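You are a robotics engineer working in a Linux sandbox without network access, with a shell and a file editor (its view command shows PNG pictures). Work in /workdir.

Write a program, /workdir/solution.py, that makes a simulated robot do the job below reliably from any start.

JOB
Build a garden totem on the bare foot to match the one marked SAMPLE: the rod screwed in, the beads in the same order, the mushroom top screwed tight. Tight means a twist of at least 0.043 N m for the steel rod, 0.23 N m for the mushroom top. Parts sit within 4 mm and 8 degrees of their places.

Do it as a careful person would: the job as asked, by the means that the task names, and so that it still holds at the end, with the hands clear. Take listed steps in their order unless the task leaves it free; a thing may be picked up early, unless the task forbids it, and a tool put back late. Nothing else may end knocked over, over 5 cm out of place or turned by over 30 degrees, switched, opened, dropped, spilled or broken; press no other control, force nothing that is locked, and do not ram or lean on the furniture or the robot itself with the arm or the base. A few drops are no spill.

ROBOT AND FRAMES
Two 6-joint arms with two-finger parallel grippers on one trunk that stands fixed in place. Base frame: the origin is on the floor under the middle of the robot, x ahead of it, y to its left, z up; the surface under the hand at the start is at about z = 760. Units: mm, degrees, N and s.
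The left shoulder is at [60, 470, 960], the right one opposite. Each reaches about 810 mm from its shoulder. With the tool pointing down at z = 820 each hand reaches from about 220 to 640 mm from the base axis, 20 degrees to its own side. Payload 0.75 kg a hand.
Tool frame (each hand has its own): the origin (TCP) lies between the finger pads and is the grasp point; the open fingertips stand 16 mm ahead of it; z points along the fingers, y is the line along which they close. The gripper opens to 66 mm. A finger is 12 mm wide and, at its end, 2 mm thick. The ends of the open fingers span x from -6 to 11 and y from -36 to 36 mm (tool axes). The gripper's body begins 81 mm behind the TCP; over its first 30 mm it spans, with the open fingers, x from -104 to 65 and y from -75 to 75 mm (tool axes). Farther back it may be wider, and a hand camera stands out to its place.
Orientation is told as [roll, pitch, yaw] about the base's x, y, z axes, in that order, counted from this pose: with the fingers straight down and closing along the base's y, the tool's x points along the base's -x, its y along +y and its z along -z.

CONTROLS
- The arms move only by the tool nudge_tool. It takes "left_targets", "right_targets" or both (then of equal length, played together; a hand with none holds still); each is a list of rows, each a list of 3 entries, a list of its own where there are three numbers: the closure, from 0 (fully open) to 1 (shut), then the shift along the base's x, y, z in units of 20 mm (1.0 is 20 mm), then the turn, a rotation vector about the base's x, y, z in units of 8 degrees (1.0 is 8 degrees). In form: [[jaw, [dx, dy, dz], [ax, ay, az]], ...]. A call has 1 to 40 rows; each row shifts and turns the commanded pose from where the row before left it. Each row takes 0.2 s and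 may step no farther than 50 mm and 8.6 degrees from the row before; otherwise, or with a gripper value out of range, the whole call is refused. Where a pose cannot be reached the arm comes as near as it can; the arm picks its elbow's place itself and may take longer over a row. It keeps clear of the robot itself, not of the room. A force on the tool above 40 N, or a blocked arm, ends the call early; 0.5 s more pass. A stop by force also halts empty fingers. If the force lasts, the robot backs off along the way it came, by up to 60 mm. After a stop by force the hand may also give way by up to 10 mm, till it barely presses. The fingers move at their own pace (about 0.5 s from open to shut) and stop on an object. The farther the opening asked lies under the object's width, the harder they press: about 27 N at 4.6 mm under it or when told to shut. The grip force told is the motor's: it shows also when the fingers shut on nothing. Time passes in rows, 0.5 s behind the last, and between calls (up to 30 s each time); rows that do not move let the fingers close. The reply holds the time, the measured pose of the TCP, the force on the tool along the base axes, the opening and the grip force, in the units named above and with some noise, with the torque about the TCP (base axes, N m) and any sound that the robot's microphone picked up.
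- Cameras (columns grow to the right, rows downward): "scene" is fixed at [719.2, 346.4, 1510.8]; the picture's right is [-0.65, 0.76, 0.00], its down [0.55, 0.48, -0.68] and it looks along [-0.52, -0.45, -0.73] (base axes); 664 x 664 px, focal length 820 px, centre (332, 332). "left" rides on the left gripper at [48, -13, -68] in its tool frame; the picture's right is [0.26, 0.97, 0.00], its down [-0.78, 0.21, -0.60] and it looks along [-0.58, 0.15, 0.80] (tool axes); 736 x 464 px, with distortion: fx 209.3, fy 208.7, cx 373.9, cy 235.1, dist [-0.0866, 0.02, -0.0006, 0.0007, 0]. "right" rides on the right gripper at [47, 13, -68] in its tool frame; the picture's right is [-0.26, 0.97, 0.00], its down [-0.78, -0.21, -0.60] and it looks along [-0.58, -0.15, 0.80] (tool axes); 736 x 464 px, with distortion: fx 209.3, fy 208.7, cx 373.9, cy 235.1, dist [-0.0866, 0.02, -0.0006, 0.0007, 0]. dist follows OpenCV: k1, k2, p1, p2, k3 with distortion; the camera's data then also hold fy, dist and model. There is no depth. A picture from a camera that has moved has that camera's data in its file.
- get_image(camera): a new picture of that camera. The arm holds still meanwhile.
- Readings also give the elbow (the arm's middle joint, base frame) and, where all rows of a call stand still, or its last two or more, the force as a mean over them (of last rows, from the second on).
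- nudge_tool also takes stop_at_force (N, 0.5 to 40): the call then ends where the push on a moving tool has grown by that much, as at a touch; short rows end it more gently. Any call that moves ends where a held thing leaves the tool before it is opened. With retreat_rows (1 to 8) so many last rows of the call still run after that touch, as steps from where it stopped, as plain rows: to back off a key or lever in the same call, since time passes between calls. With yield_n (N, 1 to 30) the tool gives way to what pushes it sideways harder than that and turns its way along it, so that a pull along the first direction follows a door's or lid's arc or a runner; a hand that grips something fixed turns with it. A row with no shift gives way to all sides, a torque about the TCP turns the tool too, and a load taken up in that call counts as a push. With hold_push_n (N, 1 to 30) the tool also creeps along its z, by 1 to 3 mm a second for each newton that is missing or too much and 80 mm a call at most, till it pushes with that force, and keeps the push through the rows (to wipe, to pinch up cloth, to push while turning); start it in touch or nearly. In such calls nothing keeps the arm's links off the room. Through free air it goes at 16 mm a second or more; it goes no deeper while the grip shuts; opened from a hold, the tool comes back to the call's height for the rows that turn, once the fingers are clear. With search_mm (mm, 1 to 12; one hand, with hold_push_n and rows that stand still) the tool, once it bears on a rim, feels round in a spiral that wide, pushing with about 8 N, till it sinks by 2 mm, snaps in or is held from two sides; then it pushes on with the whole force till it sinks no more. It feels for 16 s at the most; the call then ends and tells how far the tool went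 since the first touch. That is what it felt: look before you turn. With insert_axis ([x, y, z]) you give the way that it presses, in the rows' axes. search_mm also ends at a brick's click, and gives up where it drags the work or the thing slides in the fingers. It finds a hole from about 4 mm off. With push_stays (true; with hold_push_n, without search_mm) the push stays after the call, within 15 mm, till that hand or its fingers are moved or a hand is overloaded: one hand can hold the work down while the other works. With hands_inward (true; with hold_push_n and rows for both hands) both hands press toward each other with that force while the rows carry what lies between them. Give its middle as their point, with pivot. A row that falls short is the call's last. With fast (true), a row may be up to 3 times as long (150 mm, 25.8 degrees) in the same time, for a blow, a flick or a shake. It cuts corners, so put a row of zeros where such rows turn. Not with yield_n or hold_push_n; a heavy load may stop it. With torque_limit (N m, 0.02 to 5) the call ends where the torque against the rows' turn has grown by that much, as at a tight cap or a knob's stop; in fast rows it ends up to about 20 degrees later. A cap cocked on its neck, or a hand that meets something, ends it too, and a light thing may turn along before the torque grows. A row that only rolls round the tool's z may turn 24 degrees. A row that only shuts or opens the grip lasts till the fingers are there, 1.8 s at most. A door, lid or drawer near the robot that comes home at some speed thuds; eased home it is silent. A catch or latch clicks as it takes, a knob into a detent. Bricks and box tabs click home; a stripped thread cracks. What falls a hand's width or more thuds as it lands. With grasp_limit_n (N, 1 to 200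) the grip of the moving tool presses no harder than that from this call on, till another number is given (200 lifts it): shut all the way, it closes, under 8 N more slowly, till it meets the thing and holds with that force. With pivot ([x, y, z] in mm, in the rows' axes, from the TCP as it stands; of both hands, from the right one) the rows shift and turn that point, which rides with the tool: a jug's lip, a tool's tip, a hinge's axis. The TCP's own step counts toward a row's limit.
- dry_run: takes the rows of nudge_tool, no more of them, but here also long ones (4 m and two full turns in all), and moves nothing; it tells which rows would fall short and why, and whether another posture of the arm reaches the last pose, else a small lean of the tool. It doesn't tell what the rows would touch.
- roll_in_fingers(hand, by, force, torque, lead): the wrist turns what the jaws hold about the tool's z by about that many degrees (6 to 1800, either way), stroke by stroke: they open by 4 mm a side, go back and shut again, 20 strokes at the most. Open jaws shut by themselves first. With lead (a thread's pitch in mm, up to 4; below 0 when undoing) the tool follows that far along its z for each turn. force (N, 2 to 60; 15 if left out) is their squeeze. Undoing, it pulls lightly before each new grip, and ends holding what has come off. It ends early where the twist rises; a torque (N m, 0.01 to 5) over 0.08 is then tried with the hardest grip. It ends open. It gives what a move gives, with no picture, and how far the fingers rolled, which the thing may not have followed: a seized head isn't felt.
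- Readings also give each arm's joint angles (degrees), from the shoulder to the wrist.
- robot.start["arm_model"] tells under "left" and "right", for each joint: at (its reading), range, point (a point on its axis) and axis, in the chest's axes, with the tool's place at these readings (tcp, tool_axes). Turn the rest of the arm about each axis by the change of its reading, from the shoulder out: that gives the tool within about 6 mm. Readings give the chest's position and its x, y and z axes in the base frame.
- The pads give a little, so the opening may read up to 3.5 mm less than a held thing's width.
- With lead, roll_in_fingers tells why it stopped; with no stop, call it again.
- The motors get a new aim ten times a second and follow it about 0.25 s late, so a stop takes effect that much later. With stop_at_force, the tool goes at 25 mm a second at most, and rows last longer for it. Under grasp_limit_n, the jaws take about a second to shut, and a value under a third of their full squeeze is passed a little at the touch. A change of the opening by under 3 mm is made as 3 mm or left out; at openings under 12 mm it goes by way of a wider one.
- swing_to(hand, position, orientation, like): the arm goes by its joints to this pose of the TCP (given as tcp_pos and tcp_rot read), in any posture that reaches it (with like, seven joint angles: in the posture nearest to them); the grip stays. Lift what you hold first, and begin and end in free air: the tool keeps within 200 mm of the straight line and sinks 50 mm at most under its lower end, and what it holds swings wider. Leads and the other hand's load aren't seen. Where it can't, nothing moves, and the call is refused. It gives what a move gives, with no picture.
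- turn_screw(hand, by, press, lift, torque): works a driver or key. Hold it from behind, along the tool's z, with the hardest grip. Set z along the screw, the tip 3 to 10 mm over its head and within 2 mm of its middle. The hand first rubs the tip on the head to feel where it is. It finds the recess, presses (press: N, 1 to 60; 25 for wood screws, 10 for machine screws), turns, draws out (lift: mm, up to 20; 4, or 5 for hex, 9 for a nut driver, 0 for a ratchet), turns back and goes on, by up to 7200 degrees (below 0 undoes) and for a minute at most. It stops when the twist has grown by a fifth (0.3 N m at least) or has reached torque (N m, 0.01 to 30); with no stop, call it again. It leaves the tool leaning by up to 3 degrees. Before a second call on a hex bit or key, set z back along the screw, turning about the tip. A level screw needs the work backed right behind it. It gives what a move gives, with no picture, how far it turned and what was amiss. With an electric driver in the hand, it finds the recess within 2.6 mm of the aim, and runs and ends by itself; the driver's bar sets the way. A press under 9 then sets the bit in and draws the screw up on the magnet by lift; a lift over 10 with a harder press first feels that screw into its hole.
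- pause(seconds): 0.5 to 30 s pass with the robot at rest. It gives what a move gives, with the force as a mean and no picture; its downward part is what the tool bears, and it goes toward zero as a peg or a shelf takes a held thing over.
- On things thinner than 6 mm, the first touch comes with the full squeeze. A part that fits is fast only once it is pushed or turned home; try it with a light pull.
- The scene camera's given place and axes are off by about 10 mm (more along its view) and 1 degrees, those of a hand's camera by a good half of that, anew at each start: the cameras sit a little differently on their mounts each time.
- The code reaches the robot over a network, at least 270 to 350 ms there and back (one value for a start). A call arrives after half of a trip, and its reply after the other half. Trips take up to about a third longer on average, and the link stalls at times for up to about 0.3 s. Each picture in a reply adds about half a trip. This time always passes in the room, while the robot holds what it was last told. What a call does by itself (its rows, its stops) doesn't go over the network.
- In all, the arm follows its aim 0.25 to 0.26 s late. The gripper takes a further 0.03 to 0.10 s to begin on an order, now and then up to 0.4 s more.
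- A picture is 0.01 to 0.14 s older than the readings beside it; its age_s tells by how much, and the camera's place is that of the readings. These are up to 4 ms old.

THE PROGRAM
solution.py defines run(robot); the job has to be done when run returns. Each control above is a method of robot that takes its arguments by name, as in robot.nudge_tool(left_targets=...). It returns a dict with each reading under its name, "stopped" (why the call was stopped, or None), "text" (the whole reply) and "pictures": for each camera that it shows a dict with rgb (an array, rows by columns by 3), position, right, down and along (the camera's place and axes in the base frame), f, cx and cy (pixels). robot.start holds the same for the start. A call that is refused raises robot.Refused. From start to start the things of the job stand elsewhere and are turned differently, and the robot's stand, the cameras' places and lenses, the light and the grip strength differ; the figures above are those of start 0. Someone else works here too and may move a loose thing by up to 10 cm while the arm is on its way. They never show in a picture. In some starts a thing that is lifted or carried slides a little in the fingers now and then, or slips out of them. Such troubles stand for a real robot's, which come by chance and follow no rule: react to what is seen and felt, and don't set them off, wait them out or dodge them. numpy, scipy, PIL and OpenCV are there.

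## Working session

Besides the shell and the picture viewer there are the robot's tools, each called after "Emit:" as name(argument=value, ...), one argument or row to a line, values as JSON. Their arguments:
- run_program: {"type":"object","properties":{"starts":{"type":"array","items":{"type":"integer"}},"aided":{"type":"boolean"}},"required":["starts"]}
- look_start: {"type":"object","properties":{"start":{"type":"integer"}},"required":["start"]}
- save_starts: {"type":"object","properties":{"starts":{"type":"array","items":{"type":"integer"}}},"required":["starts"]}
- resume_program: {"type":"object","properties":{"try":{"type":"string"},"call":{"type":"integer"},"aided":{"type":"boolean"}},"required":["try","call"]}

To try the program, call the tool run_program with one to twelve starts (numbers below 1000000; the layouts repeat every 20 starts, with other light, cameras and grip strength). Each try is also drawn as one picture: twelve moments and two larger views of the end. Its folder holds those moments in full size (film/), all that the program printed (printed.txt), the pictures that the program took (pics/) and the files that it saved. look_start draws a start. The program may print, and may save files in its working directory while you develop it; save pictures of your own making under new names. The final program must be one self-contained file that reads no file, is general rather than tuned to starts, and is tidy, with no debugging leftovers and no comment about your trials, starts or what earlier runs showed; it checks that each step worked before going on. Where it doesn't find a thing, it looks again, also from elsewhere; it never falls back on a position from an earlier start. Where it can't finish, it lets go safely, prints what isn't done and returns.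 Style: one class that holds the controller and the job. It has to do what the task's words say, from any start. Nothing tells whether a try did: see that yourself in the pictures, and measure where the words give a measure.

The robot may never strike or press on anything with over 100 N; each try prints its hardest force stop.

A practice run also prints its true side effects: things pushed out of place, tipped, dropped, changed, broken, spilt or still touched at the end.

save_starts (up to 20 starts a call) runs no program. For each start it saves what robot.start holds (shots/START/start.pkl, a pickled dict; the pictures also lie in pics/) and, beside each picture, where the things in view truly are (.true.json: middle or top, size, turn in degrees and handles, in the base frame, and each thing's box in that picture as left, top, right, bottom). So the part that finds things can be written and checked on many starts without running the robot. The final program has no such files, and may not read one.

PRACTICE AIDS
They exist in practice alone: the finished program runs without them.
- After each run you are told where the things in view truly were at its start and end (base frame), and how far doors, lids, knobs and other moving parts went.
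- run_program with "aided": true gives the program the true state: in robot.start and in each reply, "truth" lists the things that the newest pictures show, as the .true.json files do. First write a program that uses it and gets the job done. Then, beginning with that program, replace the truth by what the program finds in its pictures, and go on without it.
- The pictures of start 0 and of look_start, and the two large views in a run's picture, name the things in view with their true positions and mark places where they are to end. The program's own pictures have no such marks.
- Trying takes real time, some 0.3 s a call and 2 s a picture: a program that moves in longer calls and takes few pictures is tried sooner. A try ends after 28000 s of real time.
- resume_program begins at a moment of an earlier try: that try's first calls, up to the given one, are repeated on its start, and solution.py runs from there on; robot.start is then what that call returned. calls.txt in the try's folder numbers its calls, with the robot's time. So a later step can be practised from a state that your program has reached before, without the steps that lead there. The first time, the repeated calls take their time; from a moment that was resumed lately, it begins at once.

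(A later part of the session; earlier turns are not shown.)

```bash
cd /workdir/src; cat a_head.py b_cam.py
```

```text
"""Builds the garden totem: the rod screwed in, the beads as on the sample, the top screwed tight.

Lengths are in mm and angles in radians. Things are placed in the board's frame: its origin lies on
the board under the middle of the foot's cleats, z points up and the sample stands toward -y.
"""
import itertools
from types import SimpleNamespace as Record

import cv2
import numpy as np
from scipy.spatial import ConvexHull
from scipy.spatial.transform import Rotation

DEG = np.pi / 180
X, Y, Z = np.eye(3)
FLAT = X + Y

# The arms: two links and a wrist whose three axes meet.
SHOULDER = {"left": np.array([60.0, 470, 960]), "right": np.array([60.0, -470, 960])}
UPPER_ARM, ELBOW_BEND, FOREARM, HAND, LONGEST_SPAN = 305.9, 11.25 * DEG, 300.0, 200.0, 595.0
JOINT_MIN = np.array([-110, -60, 31, -160, 14, -168]) * DEG
JOINT_MAX = np.array([110, 66, 150, 160, 120, 168]) * DEG
JOINT_JERK = np.array([0.08, 0.1, 0.15, 0.18, 0.18, 0.2]) * DEG  # scatter of a stop, by friction
DOWN = np.diag([-1.0, 1.0, -1.0])
FULL_OPENING, FULL_GRIP = 66.0, 200.0
GRIP_POINT = np.array([3.0, 0, 7])  # where the pads hold best, in the tool's frame

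# The board and what is fixed on it.
BOARD_LEVEL, BOARD_THICKNESS = 770.0, 10.0
BOARD_MIN, BOARD_MAX = np.array([-140.0, -235]), np.array([80.0, 235])
HOLDER, SAMPLE = np.array([-10.0, -85, 0]), np.array([32.0, -185, 0])
FOOT_HEIGHT, SAMPLE_HEIGHT = 30.0, 192.0
ROD_LENGTH, ROD_LEAD_IN, ROD_THREAD = 144.0, 3.0, 7.0
TOP_LEAD_IN, TOP_THREAD = 7.0, 5.0
ROD_TIP = FOOT_HEIGHT + ROD_LENGTH - ROD_LEAD_IN - ROD_THREAD
PITCH = 1.25
ROD_TWIST, TOP_TWIST = 0.043, 0.23

# Colours of upward faces against the grey of the foot, and the shade on upright faces.
PAINT = {"paper": (1.13, 0.99, 0.79), "wood": (1.13, 0.91, 0.65), "label": (1.3, 1.32, 1.35),
         "stone": (1, 1, 1), "brown": (0.85, 0.66, 0.54), "hole": (0.35, 0.35, 0.35), None: (1, 1, 1)}
SHADE = np.array([0.58, 0.54, 0.46])
TONE_SPREAD = np.array([0.35, 0.2, 0.08])


# Geometry

def unit(v):
    return v / np.maximum(np.linalg.norm(v, axis=-1, keepdims=True), 1e-9)


def turn(vector):
    return Rotation.from_rotvec(vector).as_matrix()


def turn_vector(matrix):
    return Rotation.from_matrix(matrix).as_rotvec()


def about_y(angle):
    c, s = np.cos(angle), np.sin(angle)
    return np.array([[c, 0, s], [0, 1, 0], [-s, 0, c]])


def about_z(angle):
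    c, s = np.cos(angle), np.sin(angle)
    return np.array([[c, -s, 0], [s, c, 0], [0, 0, 1]])


def heading(v):
    return np.arctan2(v[..., 1], v[..., 0])


def wrap(angle):
    return (angle + np.pi) % (2 * np.pi) - np.pi


def tilt_to(axis):
    """The shortest turn that takes z onto the axis."""
    way = heading(axis)
    return about_z(way) @ about_y(np.arccos(np.clip(axis[2], -1, 1))) @ about_z(-way)


def leaning(azimuth, lean):
    """Tool axes with the fingers down, leaning toward the azimuth, the camera's side underneath."""
    return about_z(azimuth) @ about_y(-lean) @ DOWN


def circle(count):
    angle = np.arange(count) * 2 * np.pi / count
    return np.stack([np.cos(angle), np.sin(angle), 0 * angle], 1)


def box(xs, ys, zs):
    return np.array(list(itertools.product(xs, ys, zs)), float)


def lathe(profile, count=36):
    """Corners of a turned shape whose profile is given as (radius, height) pairs."""
    widen = 2 / (1 + np.cos(np.pi / count))
    return np.concatenate([circle(count) * radius * widen + Z * z for radius, z in profile])


def posed(points, pose):
    return pose.place + points @ pose.axes.T


def upright_at(place):
    return Record(place=place, axes=np.eye(3))


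def tilt_between(a, b):
    return np.arccos(np.clip(a @ b, -1, 1))


def over_board(points, margin=0.0):
    return ((points[..., :2] > BOARD_MIN - margin) & (points[..., :2] < BOARD_MAX + margin)).all(-1)


# Kinematics

def forward(hand, q):
    """Tool position, tool axes and Jacobian in the base frame."""
    waist = about_z(q[0])
    forearm = waist @ about_y(q[1] + q[2])
    rolled = forearm @ about_z(q[3])
    axes = rolled @ about_y(q[4]) @ about_z(q[5])
    elbow = SHOULDER[hand] + UPPER_ARM * (waist @ about_y(q[1] + ELBOW_BEND))[:, 2]
    wrist = elbow + FOREARM * forearm[:, 2]
    tcp = wrist + HAND * axes[:, 2]
    hinges = np.array([Z, waist[:, 1], waist[:, 1], forearm[:, 2], rolled[:, 1], axes[:, 2]])
    levers = tcp - np.array([SHOULDER[hand], SHOULDER[hand], elbow, wrist, wrist, wrist])
    return tcp, axes, np.c_[np.cross(hinges, levers), hinges].T


def inverse(hand, tcp, axes):
    """Joint angles with the elbow up; out of reach, the arm is stretched toward the pose."""
    wrist = tcp - HAND * axes[:, 2] - SHOULDER[hand]
    out, span = np.hypot(*wrist[:2]), np.linalg.norm(wrist)
    cosine = (UPPER_ARM ** 2 + span ** 2 - FOREARM ** 2) / (2 * UPPER_ARM * span)
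    upper = np.arctan2(out, wrist[2]) - np.arccos(np.clip(cosine, -1, 1))
    fore = np.arctan2(out - UPPER_ARM * np.sin(upper), wrist[2] - UPPER_ARM * np.cos(upper))
    rest = (about_z(heading(wrist)) @ about_y(fore)).T @ axes
    return np.array([heading(wrist), upper - ELBOW_BEND, fore - upper + ELBOW_BEND, heading(rest[:, 2]),
                     np.arccos(np.clip(rest[2, 2], -1, 1)), np.arctan2(rest[2, 1], -rest[2, 0])])


def true_pose(hand, model, q):
    """The tool's pose in the board's frame. The model holds six joint offsets and the board's place and turn."""
    tcp, axes, _ = forward(hand, q + model[:6])
    board = about_z(model[9])
    return Record(place=(tcp - model[6:9]) @ board, axes=board.T @ axes)


def joints_for(arm, place, axes):
    board = about_z(arm.model[9])
    return inverse(arm.hand, arm.model[6:9] + board @ place, board @ axes) - arm.model[:6]


def in_range(q, slack=0.0):
    return bool(((q > JOINT_MIN - slack) & (q < JOINT_MAX + slack)).all())


def shoulder_of(arm):
    return (SHOULDER[arm.hand] - arm.model[6:9]) @ about_z(arm.model[9])


def within_reach(arm, place, axes):
    """The place, drawn level toward the shoulder as far as the arm's length asks."""
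    wrist = place - HAND * axes[:, 2] - shoulder_of(arm)
    excess = np.hypot(*wrist[:2]) - np.sqrt(max(LONGEST_SPAN ** 2 - wrist[2] ** 2, 0))
    return place - unit(wrist * FLAT) * max(excess, 0)


def dead_band(q):
    """How far each joint's command lies from its angle at rest: the middle (sag) and half the width."""
    fore = FOREARM * np.sin(q[1] + q[2])
    out = UPPER_ARM * np.sin(q[1] + ELBOW_BEND) + fore
    return (np.array([0, -0.00256 * out, -0.0015 * fore, 0, -0.1, 0]) * DEG,
            np.array([0.14, 0.1 + 0.00157 * out, 0.45, 0.15, 0.2, 0.2]) * DEG)


def fewest_joints(jacobian, miss):
    """The joint step that takes out a miss best, given that each joint that moves stops a little off."""
    choices = []
    for used in itertools.product((0, 1), repeat=6):
        columns = jacobian * used
        step = np.linalg.solve(columns.T @ columns + 30 * np.eye(6), columns.T @ miss)
        step = np.sign(step) * used * np.maximum(np.abs(step), 1.5 * JOINT_JERK)
        choices.append((((miss - jacobian @ step) ** 2).sum() + ((columns * JOINT_JERK) ** 2).sum(), step))
    return min(choices, key=lambda choice: choice[0])[1]


def read_pose(reply, hand):
    axes = Rotation.from_euler("xyz", reply[hand + "_tcp_rot"], degrees=True).as_matrix() @ DOWN
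    return np.array(reply[hand + "_tcp_pos"], float), axes


def read_joints(reply, hand):
    """The six joint angles, sharpened by the finer reading of the tool's pose."""
    side = -1 if hand == "left" else 1
    q = np.radians(reply[hand + "_joint angles"])[[0, 1, 3, 4, 5, 6]] * [side, 1, 1, side, 1, side]
    tcp, axes = read_pose(reply, hand)
    place, frame, jacobian = forward(hand, q)
    weighted = jacobian.T * np.repeat([1 / 150 ** 2, 1], 3)
    miss = np.r_[tcp - place, turn_vector(axes @ frame.T)]
    return q + np.linalg.solve(weighted @ jacobian + np.eye(6), weighted @ miss)


# Cameras and edges

def make_view(picture):
    left, _, right = np.linalg.svd(np.array([picture[k] for k in ("right", "down", "along")], float).T)
    return Record(eye=np.array(picture["position"], float), axes=left @ right,
                  focal=np.array([picture["f"], picture.get("fy", picture["f"])]),
                  middle=np.array([picture["cx"], picture["cy"]]) - 0.5,
                  dist=np.array(picture.get("dist", [0] * 5), float),
                  rgb=picture["rgb"].astype(np.float32))


def placed(view, eye, axes):
    return Record(**{**vars(view), "eye": eye, "axes": axes})


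def shifted(view, step):
    return placed(view, view.eye + step[:3], turn(step[3:6]) @ view.axes)


def relative(view, origin, axes):
    """The same view, told in the frame that has this origin and these axes."""
    return placed(view, (view.eye - origin) @ axes, axes.T @ view.axes)


def lens(view, points):
    """Pixels of points given in the camera's own axes."""
    depth = np.maximum(points[..., 2], 1e-3)
    x, y = points[..., 0] / depth, points[..., 1] / depth
    k1, k2, p1, p2, k3 = view.dist
    r = np.minimum(x * x + y * y, 25.0)
    gain = 1 + r * (k1 + r * (k2 + r * k3))
    bent = [x * gain + 2 * p1 * x * y + p2 * (r + 2 * x * x), y * gain + p1 * (r + 2 * y * y) + 2 * p2 * x * y]
    return np.stack(bent, -1) * view.focal + view.middle


def project(view, points):
    return lens(view, (points - view.eye) @ view.axes)


def rays(view, pixels):
    way = np.c_[(pixels - view.middle) / view.focal, np.ones(len(pixels))]
    for _ in range(8):
        r = (way[:, :2] ** 2).sum(1, keepdims=True)
        way[:, :2] -= (lens(view, way) - pixels) / view.focal / (1 + r * (3 * view.dist[0] + 5 * view.dist[1] * r))
    return unit(way @ view.axes.T)


def in_picture(view, pixels, border=3):
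    return ((pixels > border) & (pixels < np.array(view.rgb.shape[1::-1]) - 1 - border)).all(-1)


def pick_up_colours(image, pixels):
    flat = pixels.reshape(len(pixels), -1, 2).astype(np.float32)
    found = cv2.remap(image, flat, None, cv2.INTER_LINEAR, borderMode=cv2.BORDER_REPLICATE)
    return found.reshape(pixels.shape[:-1] + image.shape[2:])


def tone(colour):
    """Brightness, redness against blue and greenness, all as logarithms."""
    red, green, blue = np.moveaxis(np.log(np.maximum(colour, 0) + 0.08), -1, 0)
    return np.stack([(red + green + blue) / 3, red - blue, green - (red + blue) / 2], -1)


def alike(tone_a, tone_b, sharpness=0.5):
    return np.exp(-sharpness * (((tone_a - tone_b) / TONE_SPREAD) ** 2).sum(-1))


def solid(corners, paint=None, sunk=0.0, edged=True):
    """A convex body. It shows through what lies less than `sunk` before it."""
    hull = ConvexHull(corners)
    face, k = np.nonzero(hull.neighbors > np.arange(len(hull.neighbors))[:, None])
    middle = corners.mean(0)
    return Record(ends=corners[np.stack([hull.simplices[face, (k + 1) % 3], hull.simplices[face, (k + 2) % 3]])],
                  sides=hull.equations[np.stack([face, hull.neighbors[face, k]])],
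                  walls=np.unique(hull.equations.round(5), axis=0), paint=paint, sunk=sunk, edged=edged,
                  corners=corners, middle=middle, radius=np.linalg.norm(corners - middle, axis=1).max())


def cast(solids, eye, ways):
    """For each ray, the index of the first solid it meets (or -1) and how much that face looks up."""
    nearest, which, upward = np.full(len(ways), np.inf), np.full(len(ways), -1), np.ones(len(ways))
    for index, body in enumerate(solids):
        toward = body.middle - eye
        near = np.nonzero(toward @ toward - np.maximum(ways @ toward, 0) ** 2 < body.radius ** 2)[0]
        if not len(near):
            continue
        rate = ways[near] @ body.walls[:, :3].T
        depth = -(body.walls @ np.r_[eye, 1]) / np.where(np.abs(rate) < 1e-9, 1e-9, rate)
        entering = np.where(rate < 0, depth, -np.inf)
        enter, leave = entering.max(1), np.where(rate >= 0, depth, np.inf).min(1)
        hit = (enter < leave) & (enter > 0) & (enter - body.sunk < nearest[near])
        nearest[near[hit]], which[near[hit]] = enter[hit] - body.sunk, index
        upward[near[hit]] = body.walls[entering.argmax(1)[hit], 2]
    return which, upward


def edges_at(view, points, outward, **more):
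    """Those outline points that lie in the picture, with their pixels and outward normals there."""
    pixels = project(view, points)
    along = unit(project(view, points + 0.05 * np.cross(unit(points - view.eye), outward)) - pixels)
    normals = along[:, ::-1] * [1, -1]
    normals *= np.sign(((project(view, points + 0.05 * outward) - pixels) * normals).sum(1))[:, None]
    seen = in_picture(view, pixels) & ((points - view.eye) @ view.axes[:, 2] > 10)
    return subset(Record(points=points, pixels=pixels, normals=normals, **more), seen)


def subset(edges, keep):
    return Record(**{name: value[keep] for name, value in vars(edges).items()})


def outline(solids, view, gap=3.0):
    """Points, `gap` pixels apart, on the visible outlines, with the colours expected on both sides."""
    points, outward, owner = [], [], []
    for index, body in enumerate(solids):
        facing = body.sides @ np.r_[view.eye, 1] > 0
        start, end = body.ends[:, (facing[0] != facing[1]) & body.edged]
        toward = (start + end) / 2 - view.eye
        across = np.cross(end - start, toward)
        size = np.linalg.norm(across, axis=1) / np.maximum((toward ** 2).sum(1), 900) * view.focal[0] / gap
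        passed = np.r_[0, np.cumsum(size)]
        marks = np.arange(0.5, passed[-1])
        k = np.searchsorted(passed, marks) - 1
        points.append(start[k] + ((marks - passed[k]) / size[k])[:, None] * (end - start)[k])
        outward.append(unit(across[k]) * np.sign(((points[-1] - body.middle) * across[k]).sum(1))[:, None])
        owner += [index] * len(k)
    edges = edges_at(view, np.concatenate(points), np.concatenate(outward), owner=np.array(owner, int))
    (inner, inner_up), (outer, outer_up), (beyond, _) = (
        cast(solids, view.eye, rays(view, edges.pixels + step * edges.normals)) for step in (-0.8, 0.8, 2.5))
    paints = np.array([PAINT[body.paint] for body in solids] + [PAINT[None]], float)
    edges.inside, edges.outside = (paints[which] * (SHADE + (1 - SHADE) * np.clip(up, 0, 1)[:, None])
                                   for which, up in ((inner, inner_up), (outer, outer_up)))
    edges.behind = outer
    return subset(edges, (inner == edges.owner) & (outer != inner) & (outer == beyond))


def cross_sections(image, edges, reach):
    """The picture across each edge point, in half pixels from `reach` + 2 inside to as far outside."""
    line = edges.pixels[:, None] + np.arange(-reach - 2, reach + 2.1, 0.5)[:, None] * edges.normals[:, None]
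    along = edges.normals[:, None, ::-1] * [1, -1]
    return sum(pick_up_colours(image, line + k * along) for k in (-1, 0, 1)) / 3


def slopes(sections):
    return (sections[:, 4:] + 2 * sections[:, 3:-1] - 2 * sections[:, 1:-3] - sections[:, :-4]) / 4


def best_steps(slope, full, trust):
    """Offsets and weights of the four likeliest steps in each cross section."""
    before, here, after = slope[:, 1:-3], slope[:, 2:-2], slope[:, 3:-1]
    offsets = (np.arange(here.shape[1]) - (here.shape[1] - 1) / 2) / 2
    offsets = offsets + np.clip((before - after) / np.minimum(before + after - 2 * here, -1e-9), -1, 1) / 4
    weights = np.where((here >= before) & (here > after), np.clip(here / full, 0, 1) * trust, 0)
    order = np.argsort(-weights, 1)[:, :4]
    return np.take_along_axis(offsets, order, 1), np.take_along_axis(weights, order, 1)


def fit_edges(edges, steps, pixels_for, state, prior, blurs):
    """Moves the state so that the edge points meet their steps; returns it, its covariance, the weights."""
    offsets, strengths = steps
    rows, probe = np.arange(len(offsets)), 1e-3 * np.sqrt(np.diag(prior))
    firmness = np.linalg.inv(prior)

    def offset_for(x):
        return ((pixels_for(x) - edges.pixels) * edges.normals).sum(1)

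    def match(now, blur):
        misses = offsets - now[:, None]
        weights = strengths / (1 + (misses / blur) ** 2) ** 2
        best = weights.argmax(1)
        return misses[rows, best], weights[rows, best]

    for blur in blurs:
        now = offset_for(state)
        jacobian = np.stack([offset_for(state + step) - now for step in np.diag(probe)], 1) / probe
        miss, weight = match(now, blur)
        weighted = jacobian.T * weight / max(blur, 1.0) ** 2
        covariance = np.linalg.inv(weighted @ jacobian + firmness)
        state = state + covariance @ (weighted @ miss - firmness @ state)
    return state, covariance, match(offset_for(state), 1.0)[1]


FIT_STAGES = ((8, (4, 3, 2, 1.5)), (3, (1.2, 0.8, 0.6, 0.6)))  # reach and blurs, in pixels


# The fingers

def finger_corners(opening, back=-22.0):
    """Both fingers in the tool's frame, from their tips to z = back."""
    share = (16 - back) / 38
    tip = box((-1.0, 8.8), (0.05, 1.95), (16,))
    root = tip + share * (box((-14.4, 16.6), (3.7, 18.4), (-22,)) - tip)
    finger = np.r_[tip, root] + Y * opening / 2
    return finger, finger * [1, -1, 1]


def find_mount(view, opening):
    """Corrects a view, told in the tool's frame, by where the dark fingers show in it."""
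    fingers = [solid(corners) for corners in finger_corners(opening)]
    light = view.rgb.max(-1)

    def finger_edges(step):
        found = outline(fingers, shifted(view, step))
        return subset(found, (found.points[:, 2] > -20) & (found.behind < 0))

    some = subset(finger_edges(np.zeros(6)), slice(None, None, 4))
    shifts = box(*[np.arange(-15, 15.1, 1.5)] * 3)
    soft = np.clip(cv2.GaussianBlur(light, (0, 0), 1.5), 50, 110)
    pixels = project(view, some.points - shifts[:, None])
    contrast = pick_up_colours(soft, pixels + 3 * some.normals) - pick_up_colours(soft, pixels - 3 * some.normals)
    state = np.r_[shifts[contrast.mean(1).argmax()], 0, 0, 0]
    for reach, blurs in FIT_STAGES:
        edges = finger_edges(state)
        sections = cross_sections(light, edges, reach)
        steps = best_steps(slopes(sections), 20, np.clip((100 - sections[:, :-8]) / 40, 0, 1))
        state = fit_edges(edges, steps, lambda x: project(shifted(view, x), edges.points), state,
                          np.diag(np.repeat([6, 0.006], 3) ** 2), blurs)[0]
    return shifted(view, state)


# The board

def board_solids():
    """The foot's four solids first, then the board's wood, then the rest."""
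    rounded = np.concatenate([corner + lathe([(2.4, 0), (2.4, 15.6), (1.7, 17.3), (0.6, 18)], 8)
                              for corner in box((-37.5, 37.5), (-37.5, 37.5), (0,))])
    disc = lathe([(32, 18), (32, FOOT_HEIGHT - 0.2)])
    stack = lathe([(25, FOOT_HEIGHT), (26, 65), (25, 180), (12, SAMPLE_HEIGHT)], 16)
    solids = [solid(rounded, "stone"), solid(disc, "stone"),
              solid(lathe([(32, FOOT_HEIGHT - 0.2), (32, FOOT_HEIGHT)]), "stone", 0.5),
              solid(lathe([(4.35, 28.2), (4.35, 28.3)], 20), "hole", 5),
              solid(box(*zip(BOARD_MIN, BOARD_MAX), (-BOARD_THICKNESS, 0)), "wood"),
              solid(box((-400, 500), (-500, 500), (-20, -BOARD_THICKNESS)), "paper", edged=False),
              solid(box((-40.2, -15.9), (-228, -142.2), (0, 0.3)), "label"),
              solid(rounded + SAMPLE, "stone"), solid(disc + SAMPLE, "stone"), solid(stack + SAMPLE, edged=False),
              solid(box((-12.6, 12.6), (-12.6, 12.6), (0, 30)) + HOLDER, "brown")]
    for corner in box((-1, 1), (-1, 1), (1,)):
        solids += [solid(box((13.1, 51), (41, 51), (0, 6.2)) * corner, "brown"),
                   solid(box((41, 51), (13.1, 41), (0, 6.2)) * corner, "brown")]
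    return solids


BOARD, FOOT_SOLIDS, WOOD, SAMPLE_STACK = board_solids(), 4, 4, 9


def measure_white(view):
    """The colour of the foot's grey in this picture, judged by the board's wood; None if little shows."""
    pixels = box(range(4, view.rgb.shape[1], 8), range(4, view.rgb.shape[0], 8), (0,))[:, :2]
    colours = pick_up_colours(view.rgb, pixels)[cast(BOARD, view.eye, rays(view, pixels))[0] == WOOD]
    red, green, blue = colours.T
    wood = colours[(red > 90) & (red > 1.2 * blue) & (red < 1.6 * green)]
    return np.median(wood, 0) / PAINT["wood"] if len(wood) > 40 else None


def board_edges(view, solids, gap=3.0, contrast=0.08):
    edges = outline(solids, view, gap)
    known = np.array([body.paint is not None for body in solids] + [False])[edges.behind]
    return subset(edges, known & (np.abs(edges.inside - edges.outside).max(1) > contrast))


def guess_board_poses(view, count=4):
    """Likely places and turns of the board, for a view told in the base frame."""
    cell, reach = 4.0, 32
    xs, ys = np.arange(60, 900, cell), np.arange(-600, 600, cell)
    ground = box(xs, ys, (BOARD_LEVEL + 10,)).reshape(len(xs), len(ys), 3)
    pixels = project(view, ground)
    colours = pick_up_colours(cv2.GaussianBlur(view.rgb, (0, 0), 0.8), pixels)
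    seen = in_picture(view, pixels) & (colours.max(-1) > 60)
    redness = np.where(seen, tone(colours / 170)[..., 1], np.median(tone(colours[seen] / 170)[:, 1]))
    patch = box(*[np.arange(-reach, reach + 1) * cell] * 2, (0,))
    ring = (np.linalg.norm(patch, axis=1) < 75).reshape(2 * reach + 1, -1)
    scores = []
    for yaw in np.arange(0, 90, 7.5) * DEG:
        paints = cast(BOARD[:WOOD + 1] + BOARD[-8:], 2000 * Z, unit(patch @ about_z(yaw) - 2000 * Z))[0]
        stone = (paints < FOOT_SOLIDS).reshape(ring.shape)
        pattern = (stone[ring].mean() - stone) * ring
        scores.append(cv2.filter2D(np.clip(redness, *np.percentile(redness[seen], [2, 80])), -1, pattern))
    best, yaws, guesses = np.max(scores, 0), np.argmax(scores, 0) * 7.5 * DEG, []
    for _ in range(count):
        spot = np.unravel_index(best.argmax(), best.shape)
        guesses += [np.r_[ground[spot][:2], BOARD_LEVEL, wrap(yaws[spot] + k * np.pi / 2)] for k in range(4)]
        best[np.linalg.norm(ground - ground[spot], axis=-1) < 60] = -np.inf
    return guesses


def search_board(view, rounds=6):
    """A rough correction of a view that may be some degrees off, by random trials, and its merit."""
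    edges = board_edges(view, BOARD, 4, 0.2)
    if len(edges.points) < 30:
        return np.zeros(6), 0.0
    inside, outside = tone(edges.inside), tone(edges.outside)
    tones = tone(cv2.GaussianBlur(view.rgb, (0, 0), 1.5) / view.white).astype(np.float32)
    chance, spread = np.random.default_rng(0), np.repeat([8, 0.06], 3)
    trials = chance.normal(size=(200 * rounds, 6)) * spread
    for _ in range(rounds):
        pixels = lens(view, (edges.points - view.eye - trials[:, None, :3]) @ (turn(trials[:, 3:]) @ view.axes))
        inner, outer = (pick_up_colours(tones, pixels + step * edges.normals) for step in (-3, 3))
        agreement = (alike(inner, inside, 0.25) * alike(outer, outside, 0.25)
                     - alike(inner, outside, 0.25) * alike(outer, inside, 0.25))
        merit = agreement.mean(1) - 0.002 * ((trials / spread) ** 2).sum(1)
        best = trials[np.argsort(-merit)[:25]]
        scatter = np.cov(best.T) * 0.4 + np.diag((spread * 0.05) ** 2)
        trials = np.r_[best, best[chance.integers(0, 12, 300)] + chance.multivariate_normal(np.zeros(6), scatter, 300)]
    return best[0], merit.max()


def fit_board(view, solids, step, prior):
    """Fits the view's correction (six numbers) and the loose foot's shift and turn in its cleats (three)."""
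    state, covariance, weights = np.r_[step, 0, 0, 0], prior, np.zeros(0)

    def pixels_for(x):
        on_foot = (edges.owner < FOOT_SOLIDS)[:, None]
        return project(shifted(view, x), np.where(on_foot, edges.points @ about_z(-x[8]) + x[6:] * FLAT, edges.points))

    for reach, blurs in FIT_STAGES:
        edges = board_edges(shifted(view, state), solids)
        if len(edges.points) < 10:
            break
        edges.pixels = pixels_for(state)
        sections = cross_sections(view.rgb, edges, reach) / view.white
        change = edges.outside - edges.inside
        change = unit(change - 0.7 * change.mean(1, keepdims=True))
        change -= 0.5 * change.mean(1, keepdims=True)
        tones = tone(sections)
        trust = (alike(tones[:, :-8], tone(edges.inside)[:, None], 0.25)
                 * alike(tones[:, 8:], tone(edges.outside)[:, None], 0.25))
        steps = best_steps(slopes((sections * change[:, None]).sum(-1)), 0.03, trust)
        state, covariance, weights = fit_edges(edges, steps, pixels_for, state, prior, blurs)
        weights = weights[np.median(sections.max(-1), 1) > 0.35]
    return state, covariance, weights.sum() / (len(weights) + 40)
```

```bash
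cd /workdir/src; cat c_parts.py
```

```text
# The loose parts

def describe_part(name, colour, bodies, patches, petals=0):
    """A part about its middle, z along its hole. Patches are its holes or its stem's end, as (radius, z)."""
    corners = np.concatenate(bodies)
    corners = corners[ConvexHull(corners).vertices]
    radius, _, half = corners.max(0)
    return Record(name=name, colour=colour, petals=petals, patches=patches, painted=corners, corners=corners,
                  radius=radius, height=2 * half, solids=[solid(body) for body in bodies],
                  bulk=lathe([(radius, -half), (radius, half)], 12), grip_level=0.0,
                  best_lean=25 * DEG, entry=ROD_TIP, capture=3.0, thread=0.0)


def describe_bead(colour, profile, petals=0, petal_offset=0.0):
    """`profile` gives the upper half of the turned shape, or of each petal."""
    half = profile[-1][1]
    profile = profile + [(r, -z) for r, z in profile]
    bodies = [lathe(profile)]
    if petals:
        bodies = [lathe(profile, 16) + spot * petal_offset for spot in circle(petals)]
        bodies.append(lathe([(petal_offset, -half), (petal_offset, half)], 16))
    holes = [(BORE, half - COUNTERSINK), (BORE, COUNTERSINK - half)]
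    bead = describe_part(colour + " bead", colour, bodies, holes, petals)
    bead.solids += [solid(lathe([(r, z), (r, z * 1.001)], 24), "hole", 3 * COUNTERSINK) for r, z in holes]
    return bead


def describe_top(dome):
    top = describe_part("mushroom top", "red", [lathe(dome)], [(STEM, -dome[-1][1])])
    stem = lathe([top.patches[0], (STEM, dome[0][1])])
    top.corners = np.r_[top.corners, stem]
    top.solids.append(solid(stem, "label"))
    top.grip_level, top.capture, top.thread = dome[1][1] - 1, 1.6, TOP_THREAD
    return top


def describe_rod():
    end = ROD_LENGTH / 2
    rod = describe_part("steel rod", None, [lathe([(3.3, -end), (4, 0.7 - end), (4, end - 0.7), (3.3, end)], 16)], [])
    rod.grip_level, rod.entry, rod.capture, rod.thread = end - 22, FOOT_HEIGHT, 1.5, ROD_THREAD
    return rod


def arc(width, height, level=0.0, steps=6):
    """A quarter of an ellipse, as a profile."""
    return [(width * np.cos(a), level + height * np.sin(a)) for a in np.linspace(0, np.pi / 2, steps + 1)]


BORE, COUNTERSINK, STEM = 4.65, 1.3, 12.0
BEADS = [describe_bead("blue", [(24.8, 11), (21, 15)]),
         describe_bead("yellow", [(8.1, 5), (6.5, 6.8), (2.6, 7.5)], 8, 19.3),
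         describe_bead("green", [(r, min(z, 18)) for r, z in arc(20.6, 20.8, steps=10)[:9]]),
         describe_bead("pink", [(10.2, 5.6), (9, 7), (6, 7.5)], 6, 15.2),
         describe_bead("purple", [(17, 9), (12.6, 13)])]
TOP, ROD = describe_top([(24.9, -5.2)] + arc(24.9, 20.3, -0.8, 10)), describe_rod()
PARTS = {part.name: part for part in BEADS + [TOP, ROD]}

# For each colour: its range of hues, the least chroma and brightness, and a looser test that holds in shade too.
COLOURS = {"blue": ((160, 220), 0.15, -1.5, (-4.5, -10, 0)), "yellow": ((17, 42), 0.35, -1.5, (0, 0, 7)),
           "green": ((55, 130), 0.2, -1.5, (0, 0, 8)), "pink": ((-82, -39), 0.12, -0.4, (0, 0, -12)),
           "purple": ((-138, -85), 0.17, -1.5, (0, 0, -13)), "red": ((-37, -17), 0.45, -1.5, (0, 0, -9))}


def sort_colours(view):
    """Adds to the view, for each colour, where it surely shows and where it may."""
    tones = tone(cv2.GaussianBlur(view.rgb, (0, 0), 0.8) / view.white)
    flat = tones[..., 1:] * [0.5 ** 0.5, (2 / 3) ** 0.5]
    hue, chroma = heading(flat) / DEG, np.linalg.norm(flat, axis=-1)
    view.light = np.exp(tones[..., 0]).astype(np.float32)
    view.surely = {name: ((hue - low) % 360 < high - low) & (chroma > least) & (tones[..., 0] > darkest)
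                   for name, ((low, high), least, darkest, _) in COLOURS.items()}
    free = ~np.any(list(view.surely.values()), 0)
    view.maybe = {name: view.surely[name] | (free & (tones @ tests[3] > 1)) for name, tests in COLOURS.items()}


def grown(mask, pixels):
    return cv2.distanceTransform((~mask).astype(np.uint8), cv2.DIST_L2, 3) <= pixels


def blobs_of(view, colour, allowed, count=8):
    """For the largest patches of a colour, the rays round what surely and what maybe belongs to them."""
    def tidy(mask):
        return cv2.morphologyEx((mask & allowed).astype(np.uint8), cv2.MORPH_OPEN, np.ones((3, 3))) > 0

    def rays_round(mask):
        return rays(view, cv2.convexHull(cv2.findNonZero(mask.astype(np.uint8)))[:, 0].astype(float))

    surely, maybe = tidy(view.surely[colour]), tidy(view.maybe[colour])
    labels = cv2.connectedComponents(grown(surely, 3).astype(np.uint8))[1] * surely
    areas = np.bincount(labels[surely], minlength=1)
    return [(rays_round(labels == k), rays_round(maybe & grown(labels == k, 0.6 * areas[k] ** 0.5)))
            for k in np.argsort(-areas)[:count] if areas[k] > 50]


def middle_ray(ways):
    frame = tilt_to(unit(ways.mean(0)))
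    return unit(frame @ ((ways @ frame).min(0) + (ways @ frame).max(0)))


def spread_of_axes(part, tilts):
    """Axes for a part tilted by each of these angles every way, and turned two ways if it has petals."""
    spins = (0, np.pi / part.petals) if part.petals else (0,)
    return np.array([tilt_to(np.sin(tilt) * way + np.cos(tilt) * Z) @ about_z(spin) for tilt in tilts
                     for way in circle(1 + int(np.sin(tilt) * (11 if part.petals else 20))) for spin in spins])


def match_blob(view, part, blob, guesses):
    """Moves each guessed pose till the part's outline spans the blob, sharpens the best few and picks one."""
    frame, sides = tilt_to(middle_ray(blob[0])), circle(24)
    extents = np.stack([(ways @ frame / (ways @ frame[:, 2:]) @ sides.T).max(0) for ways in blob])
    normals = (sides - extents[0][:, None] * Z) @ frame.T
    pixel = np.linalg.norm(guesses.place - view.eye, axis=1)[:, None, None] / view.focal[0]
    state, firmness = np.zeros_like(guesses.spread), guesses.spread ** -2
    for blur in (8, 4, 2, 1.5, 1, 1):
        places, axes = guesses.place + state[:, :3], turn(state[:, 3:]) @ guesses.axes
        levers = part.painted @ axes.transpose(0, 2, 1)
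        points = (levers + places[:, None] - view.eye) @ frame
        spans = sides @ (points / points[..., 2:]).transpose(0, 2, 1)
        levers = np.take_along_axis(levers, spans.argmax(2)[..., None], 1)
        misses = (extents - spans.max(2)[:, None]) * view.focal[0]
        weights = 1 / (blur ** 2 + misses ** 2)
        jacobian = np.concatenate([np.broadcast_to(normals, levers.shape), np.cross(levers, normals)], -1) / pixel
        across = jacobian.transpose(0, 2, 1)
        pull = across @ (weights * misses).sum(1)[..., None] - (firmness * state)[..., None]
        state += np.linalg.solve(across * weights.sum(1)[:, None] @ jacobian + firmness[:, None] * np.eye(6), pull)[..., 0]
    costs = (guesses.rarity + np.log1p(misses ** 2).sum((1, 2)) / 2 + 2 * np.log1p(firmness * state ** 2 / 2).sum(1)
             - 15 * patch_merit(view, part, places, axes))
    guesses.state, fits = state, []
    while len(fits) < 5 and costs.min() < np.inf:
        k = costs.argmin()
        fits.append((fit_part(view, part, subset(guesses, k)), costs[k]))
        costs[(axes[..., 2] @ axes[k, :, 2] > np.cos(15 * DEG)) & (np.linalg.norm(places - places[k], axis=1) < 5)
              & (guesses.rarity >= guesses.rarity[k])] = np.inf
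    return max(fits, key=lambda fit: fit[0].quality - 0.006 * fit[1])[0]


def patch_merit(view, part, places, axes):
    """For each pose, how clearly a hole or the stem shows where it should."""
    light = view.light * view.maybe[part.colour] if part is TOP else view.light
    merit = np.zeros(len(places))
    for radius, z in part.patches:
        patch, ring = (pick_up_colours(light, project(view, places[:, None] + points @ axes.transpose(0, 2, 1)))
                       for points in (circle(8) * radius * 0.5 + Z * z, circle(12) * radius * 1.7 + Z * z))
        facing = np.sign(z) * (unit(view.eye - places - axes[..., 2] * z) * axes[..., 2]).sum(1)
        clarity = 1 - (patch.mean(1) + 0.1) / (np.median(ring, 1) + 0.1)
        merit += np.clip(facing * 4 - 0.6, 0, 1) * (np.clip(clarity * 2.5, 0, 1) - 0.3)
    return merit


def fit_part(view, part, guess):
    """Sharpens a matched pose by the part's edges; its quality is the share of them that shows."""
    def pose_for(x):
        return guess.place + x[:3], turn(x[3:]) @ guess.axes

    def pixels_for(x):
        return project(relative(view, *pose_for(x)), edges.points)

    paint = cv2.GaussianBlur(view.maybe[part.colour].astype(np.float32), (0, 0), 1.0)
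    kinds = np.array([body.paint or "" for body in part.solids])
    state, gap = guess.state, np.clip(250 / np.linalg.norm(guess.place - view.eye), 1.5, 3)
    for reach, blurs in ((5, (2.5, 1.5, 1)), (3, (1, 0.7, 0.7))):
        edges = outline(part.solids, relative(view, *pose_for(state)), gap)
        edges = subset(edges, (edges.behind < 0) | (kinds[edges.owner] != ""))
        if len(edges.points) < 10:
            return Record(place=guess.place, axes=guess.axes, quality=0.0)
        kind = kinds[edges.owner][:, None]
        sections, painted = cross_sections(view.rgb, edges, reach) / view.white, cross_sections(paint, edges, reach)
        darker = np.clip(slopes(sections.max(-1)) * 20, 0, 1)[:, 2:-2]
        trust = np.select([kind == "", kind == "hole"], [painted[:, :-8] * (1 - painted[:, 8:]), darker],
                          1 - painted[:, :-8])
        steps = best_steps(np.linalg.norm(slopes(sections), axis=-1), 0.08, trust)
        state, _, weights = fit_edges(edges, steps, pixels_for, state, np.diag(guess.spread ** 2), blurs)
    place, axes = pose_for(state)
    return Record(place=place, axes=axes, quality=weights.mean())


def resting_guesses(view, part, way):
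    """Ways in which the part may lie on the board or the table, with its middle on this ray."""
    axes = spread_of_axes(part, np.arange(0, 181 if part is TOP else 91, 18) * DEG)
    heights = -(part.corners @ axes[:, 2].T).min(0)
    axes, levels = np.r_[axes, axes], np.repeat([0, -BOARD_THICKNESS], len(axes))
    places = view.eye + way * ((levels + np.tile(heights, 2) - view.eye[2]) / way[2])[:, None]
    upright = axes[:, 2, 2] > 0.999
    spread = np.where(upright[:, None], [30, 30, 0.7, 0.01, 0.01, 0.5], [30, 30, 3, 0.15, 0.15, 0.5])
    at_edge = over_board(places, part.radius) & ~over_board(places, -5)
    rarity = ~upright * np.where(at_edge, 5.0, 10.0) * (2 if part is TOP else 1)
    guesses = Record(place=places, axes=axes, spread=spread, rarity=rarity)
    return subset(guesses, np.where(levels == 0, over_board(places, 10), ~over_board(places, -10)))


def covered_by(view, corners):
    """The pixels that a convex body with these corners takes up."""
    mask = np.zeros(view.rgb.shape[:2], np.uint8)
    corners = corners[(corners - view.eye) @ view.axes[:, 2] > 10]
    if len(corners):
        cv2.fillConvexPoly(mask, cv2.convexHull(project(view, corners).clip(-2000, 2000).astype(np.int32)), 1)
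    return mask > 0


def find_resting(view, part):
    """The best fitting pose of a part that lies loose in view, or None."""
    found = []
    for blob in blobs_of(view, part.colour, ~covered_by(view, BOARD[SAMPLE_STACK].corners)):
        way = middle_ray(blob[0])
        distance = (10 - view.eye[2]) / min(way[2], -0.05)
        size = np.linalg.norm(blob[0] - way, axis=1).max() * distance / part.radius
        if 0.6 < size < 1.7 and over_board(view.eye + way * distance, 220):
            found.append(match_blob(view, part, blob, resting_guesses(view, part, way)))
    return max(found, key=lambda fit: fit.quality, default=None)


def find_near(view, part, expected, play):
    """The pose of a part that should be about where it is expected, give or take its play; or None."""
    blobs = blobs_of(view, part.colour, grown(covered_by(view, posed(part.bulk, expected)), 25), 1)
    if not blobs:
        return None
    axes = spread_of_axes(part, np.arange(0, 55, 18) * DEG)
    kept = axes[:, 2, 2] > 0.999
    guesses = Record(place=np.tile(expected.place, (len(axes), 1)), axes=expected.axes @ axes,
                     spread=np.where(kept[:, None], np.r_[play, 0.04, 0.04, 0.3], np.r_[2.5 * play, 0.15, 0.15, 0.3]),
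                     rarity=np.where(kept, 0.0, 15.0))
    return match_blob(view, part, blobs[0], guesses)


def colour_share(view, part, pose):
    """How much of a part's outline, were it in this pose, is filled with its colour."""
    inside = covered_by(view, posed(part.painted, pose))
    return (inside & view.maybe[part.colour]).sum() / max(inside.sum(), 200)


def read_order(view, foot):
    """The beads on the foot at this place, from the bottom up; None if the view doesn't show them all."""
    stack = covered_by(view, BOARD[SAMPLE_STACK].corners - SAMPLE + foot)
    heights = []
    for bead in BEADS:
        pixels = np.argwhere(stack & view.surely[bead.colour])[:, ::-1]
        if len(pixels) < 40:
            return None
        ways = rays(view, pixels.astype(float))
        distance = np.linalg.norm((foot - view.eye)[:2]) - 0.7 * bead.radius
        heights.append(view.eye[2] + distance * np.median(ways[:, 2] / np.linalg.norm(ways[:, :2], axis=1)))
    order = [BEADS[k] for k in np.argsort(heights)]
    sizes = np.array([bead.height for bead in order])
    return order if np.abs(np.sort(heights) - FOOT_HEIGHT - np.cumsum(sizes) + sizes / 2).max() < 10 else None


def fit_rod(view, expected, pivot, spread, hiding=()):
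    """Fits the shiny rod by its edges; it may have shifted, and turned about the pivot, by about `spread`."""
    def pose_for(x):
        turned = turn(x[..., 3:])
        return pivot + x[..., :3] + turned @ (expected.place - pivot), turned @ expected.axes

    def edges_for(x):
        place, axes = pose_for(x)
        solids = ROD.solids + [solid((corners - place) @ axes, edged=False) for corners in hiding]
        return outline(solids, relative(view, place, axes), 2.0)

    edges, chance = edges_for(np.zeros(6)), np.random.default_rng(0)
    if len(edges.points) < 20:
        return Record(place=expected.place, axes=expected.axes, quality=0.0)
    soft = cv2.GaussianBlur(view.rgb, (0, 0), 1.0) / view.white.astype(np.float32)
    weights = np.where(np.abs(edges.points[:, 2]) > ROD_LENGTH / 2 - 1, 2.0, 1.0)
    trials = chance.normal(size=(600, 6)) * spread
    for _ in range(5):
        places, axes = pose_for(trials)
        pixels = project(view, places[:, None] + edges.points @ axes.transpose(0, 2, 1))
        inner, outer = (pick_up_colours(soft, pixels + step * edges.normals) for step in (-1.5, 1.5))
        merit = (np.clip(np.linalg.norm(outer - inner, axis=-1) / 0.2, 0, 1) @ weights / weights.sum()
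                 - 0.005 * ((trials / spread) ** 2).sum(1))
        best = trials[np.argsort(-merit)[:20]]
        trials = np.r_[best, best[chance.integers(0, 10, 300)] + chance.normal(size=(300, 6)) * best.std(0) / 2]
    state, edges = best[0], edges_for(best[0])
    steps = best_steps(np.linalg.norm(slopes(cross_sections(view.rgb, edges, 3) / view.white), axis=-1), 0.12, 1)
    state, _, weights = fit_edges(edges, steps, lambda x: project(relative(view, *pose_for(x)), edges.points),
                                  state, np.diag(spread ** 2), (1, 0.7, 0.7))
    place, axes = pose_for(state)
    return Record(place=place, axes=axes, quality=weights.sum() / (len(weights) + 10))
```

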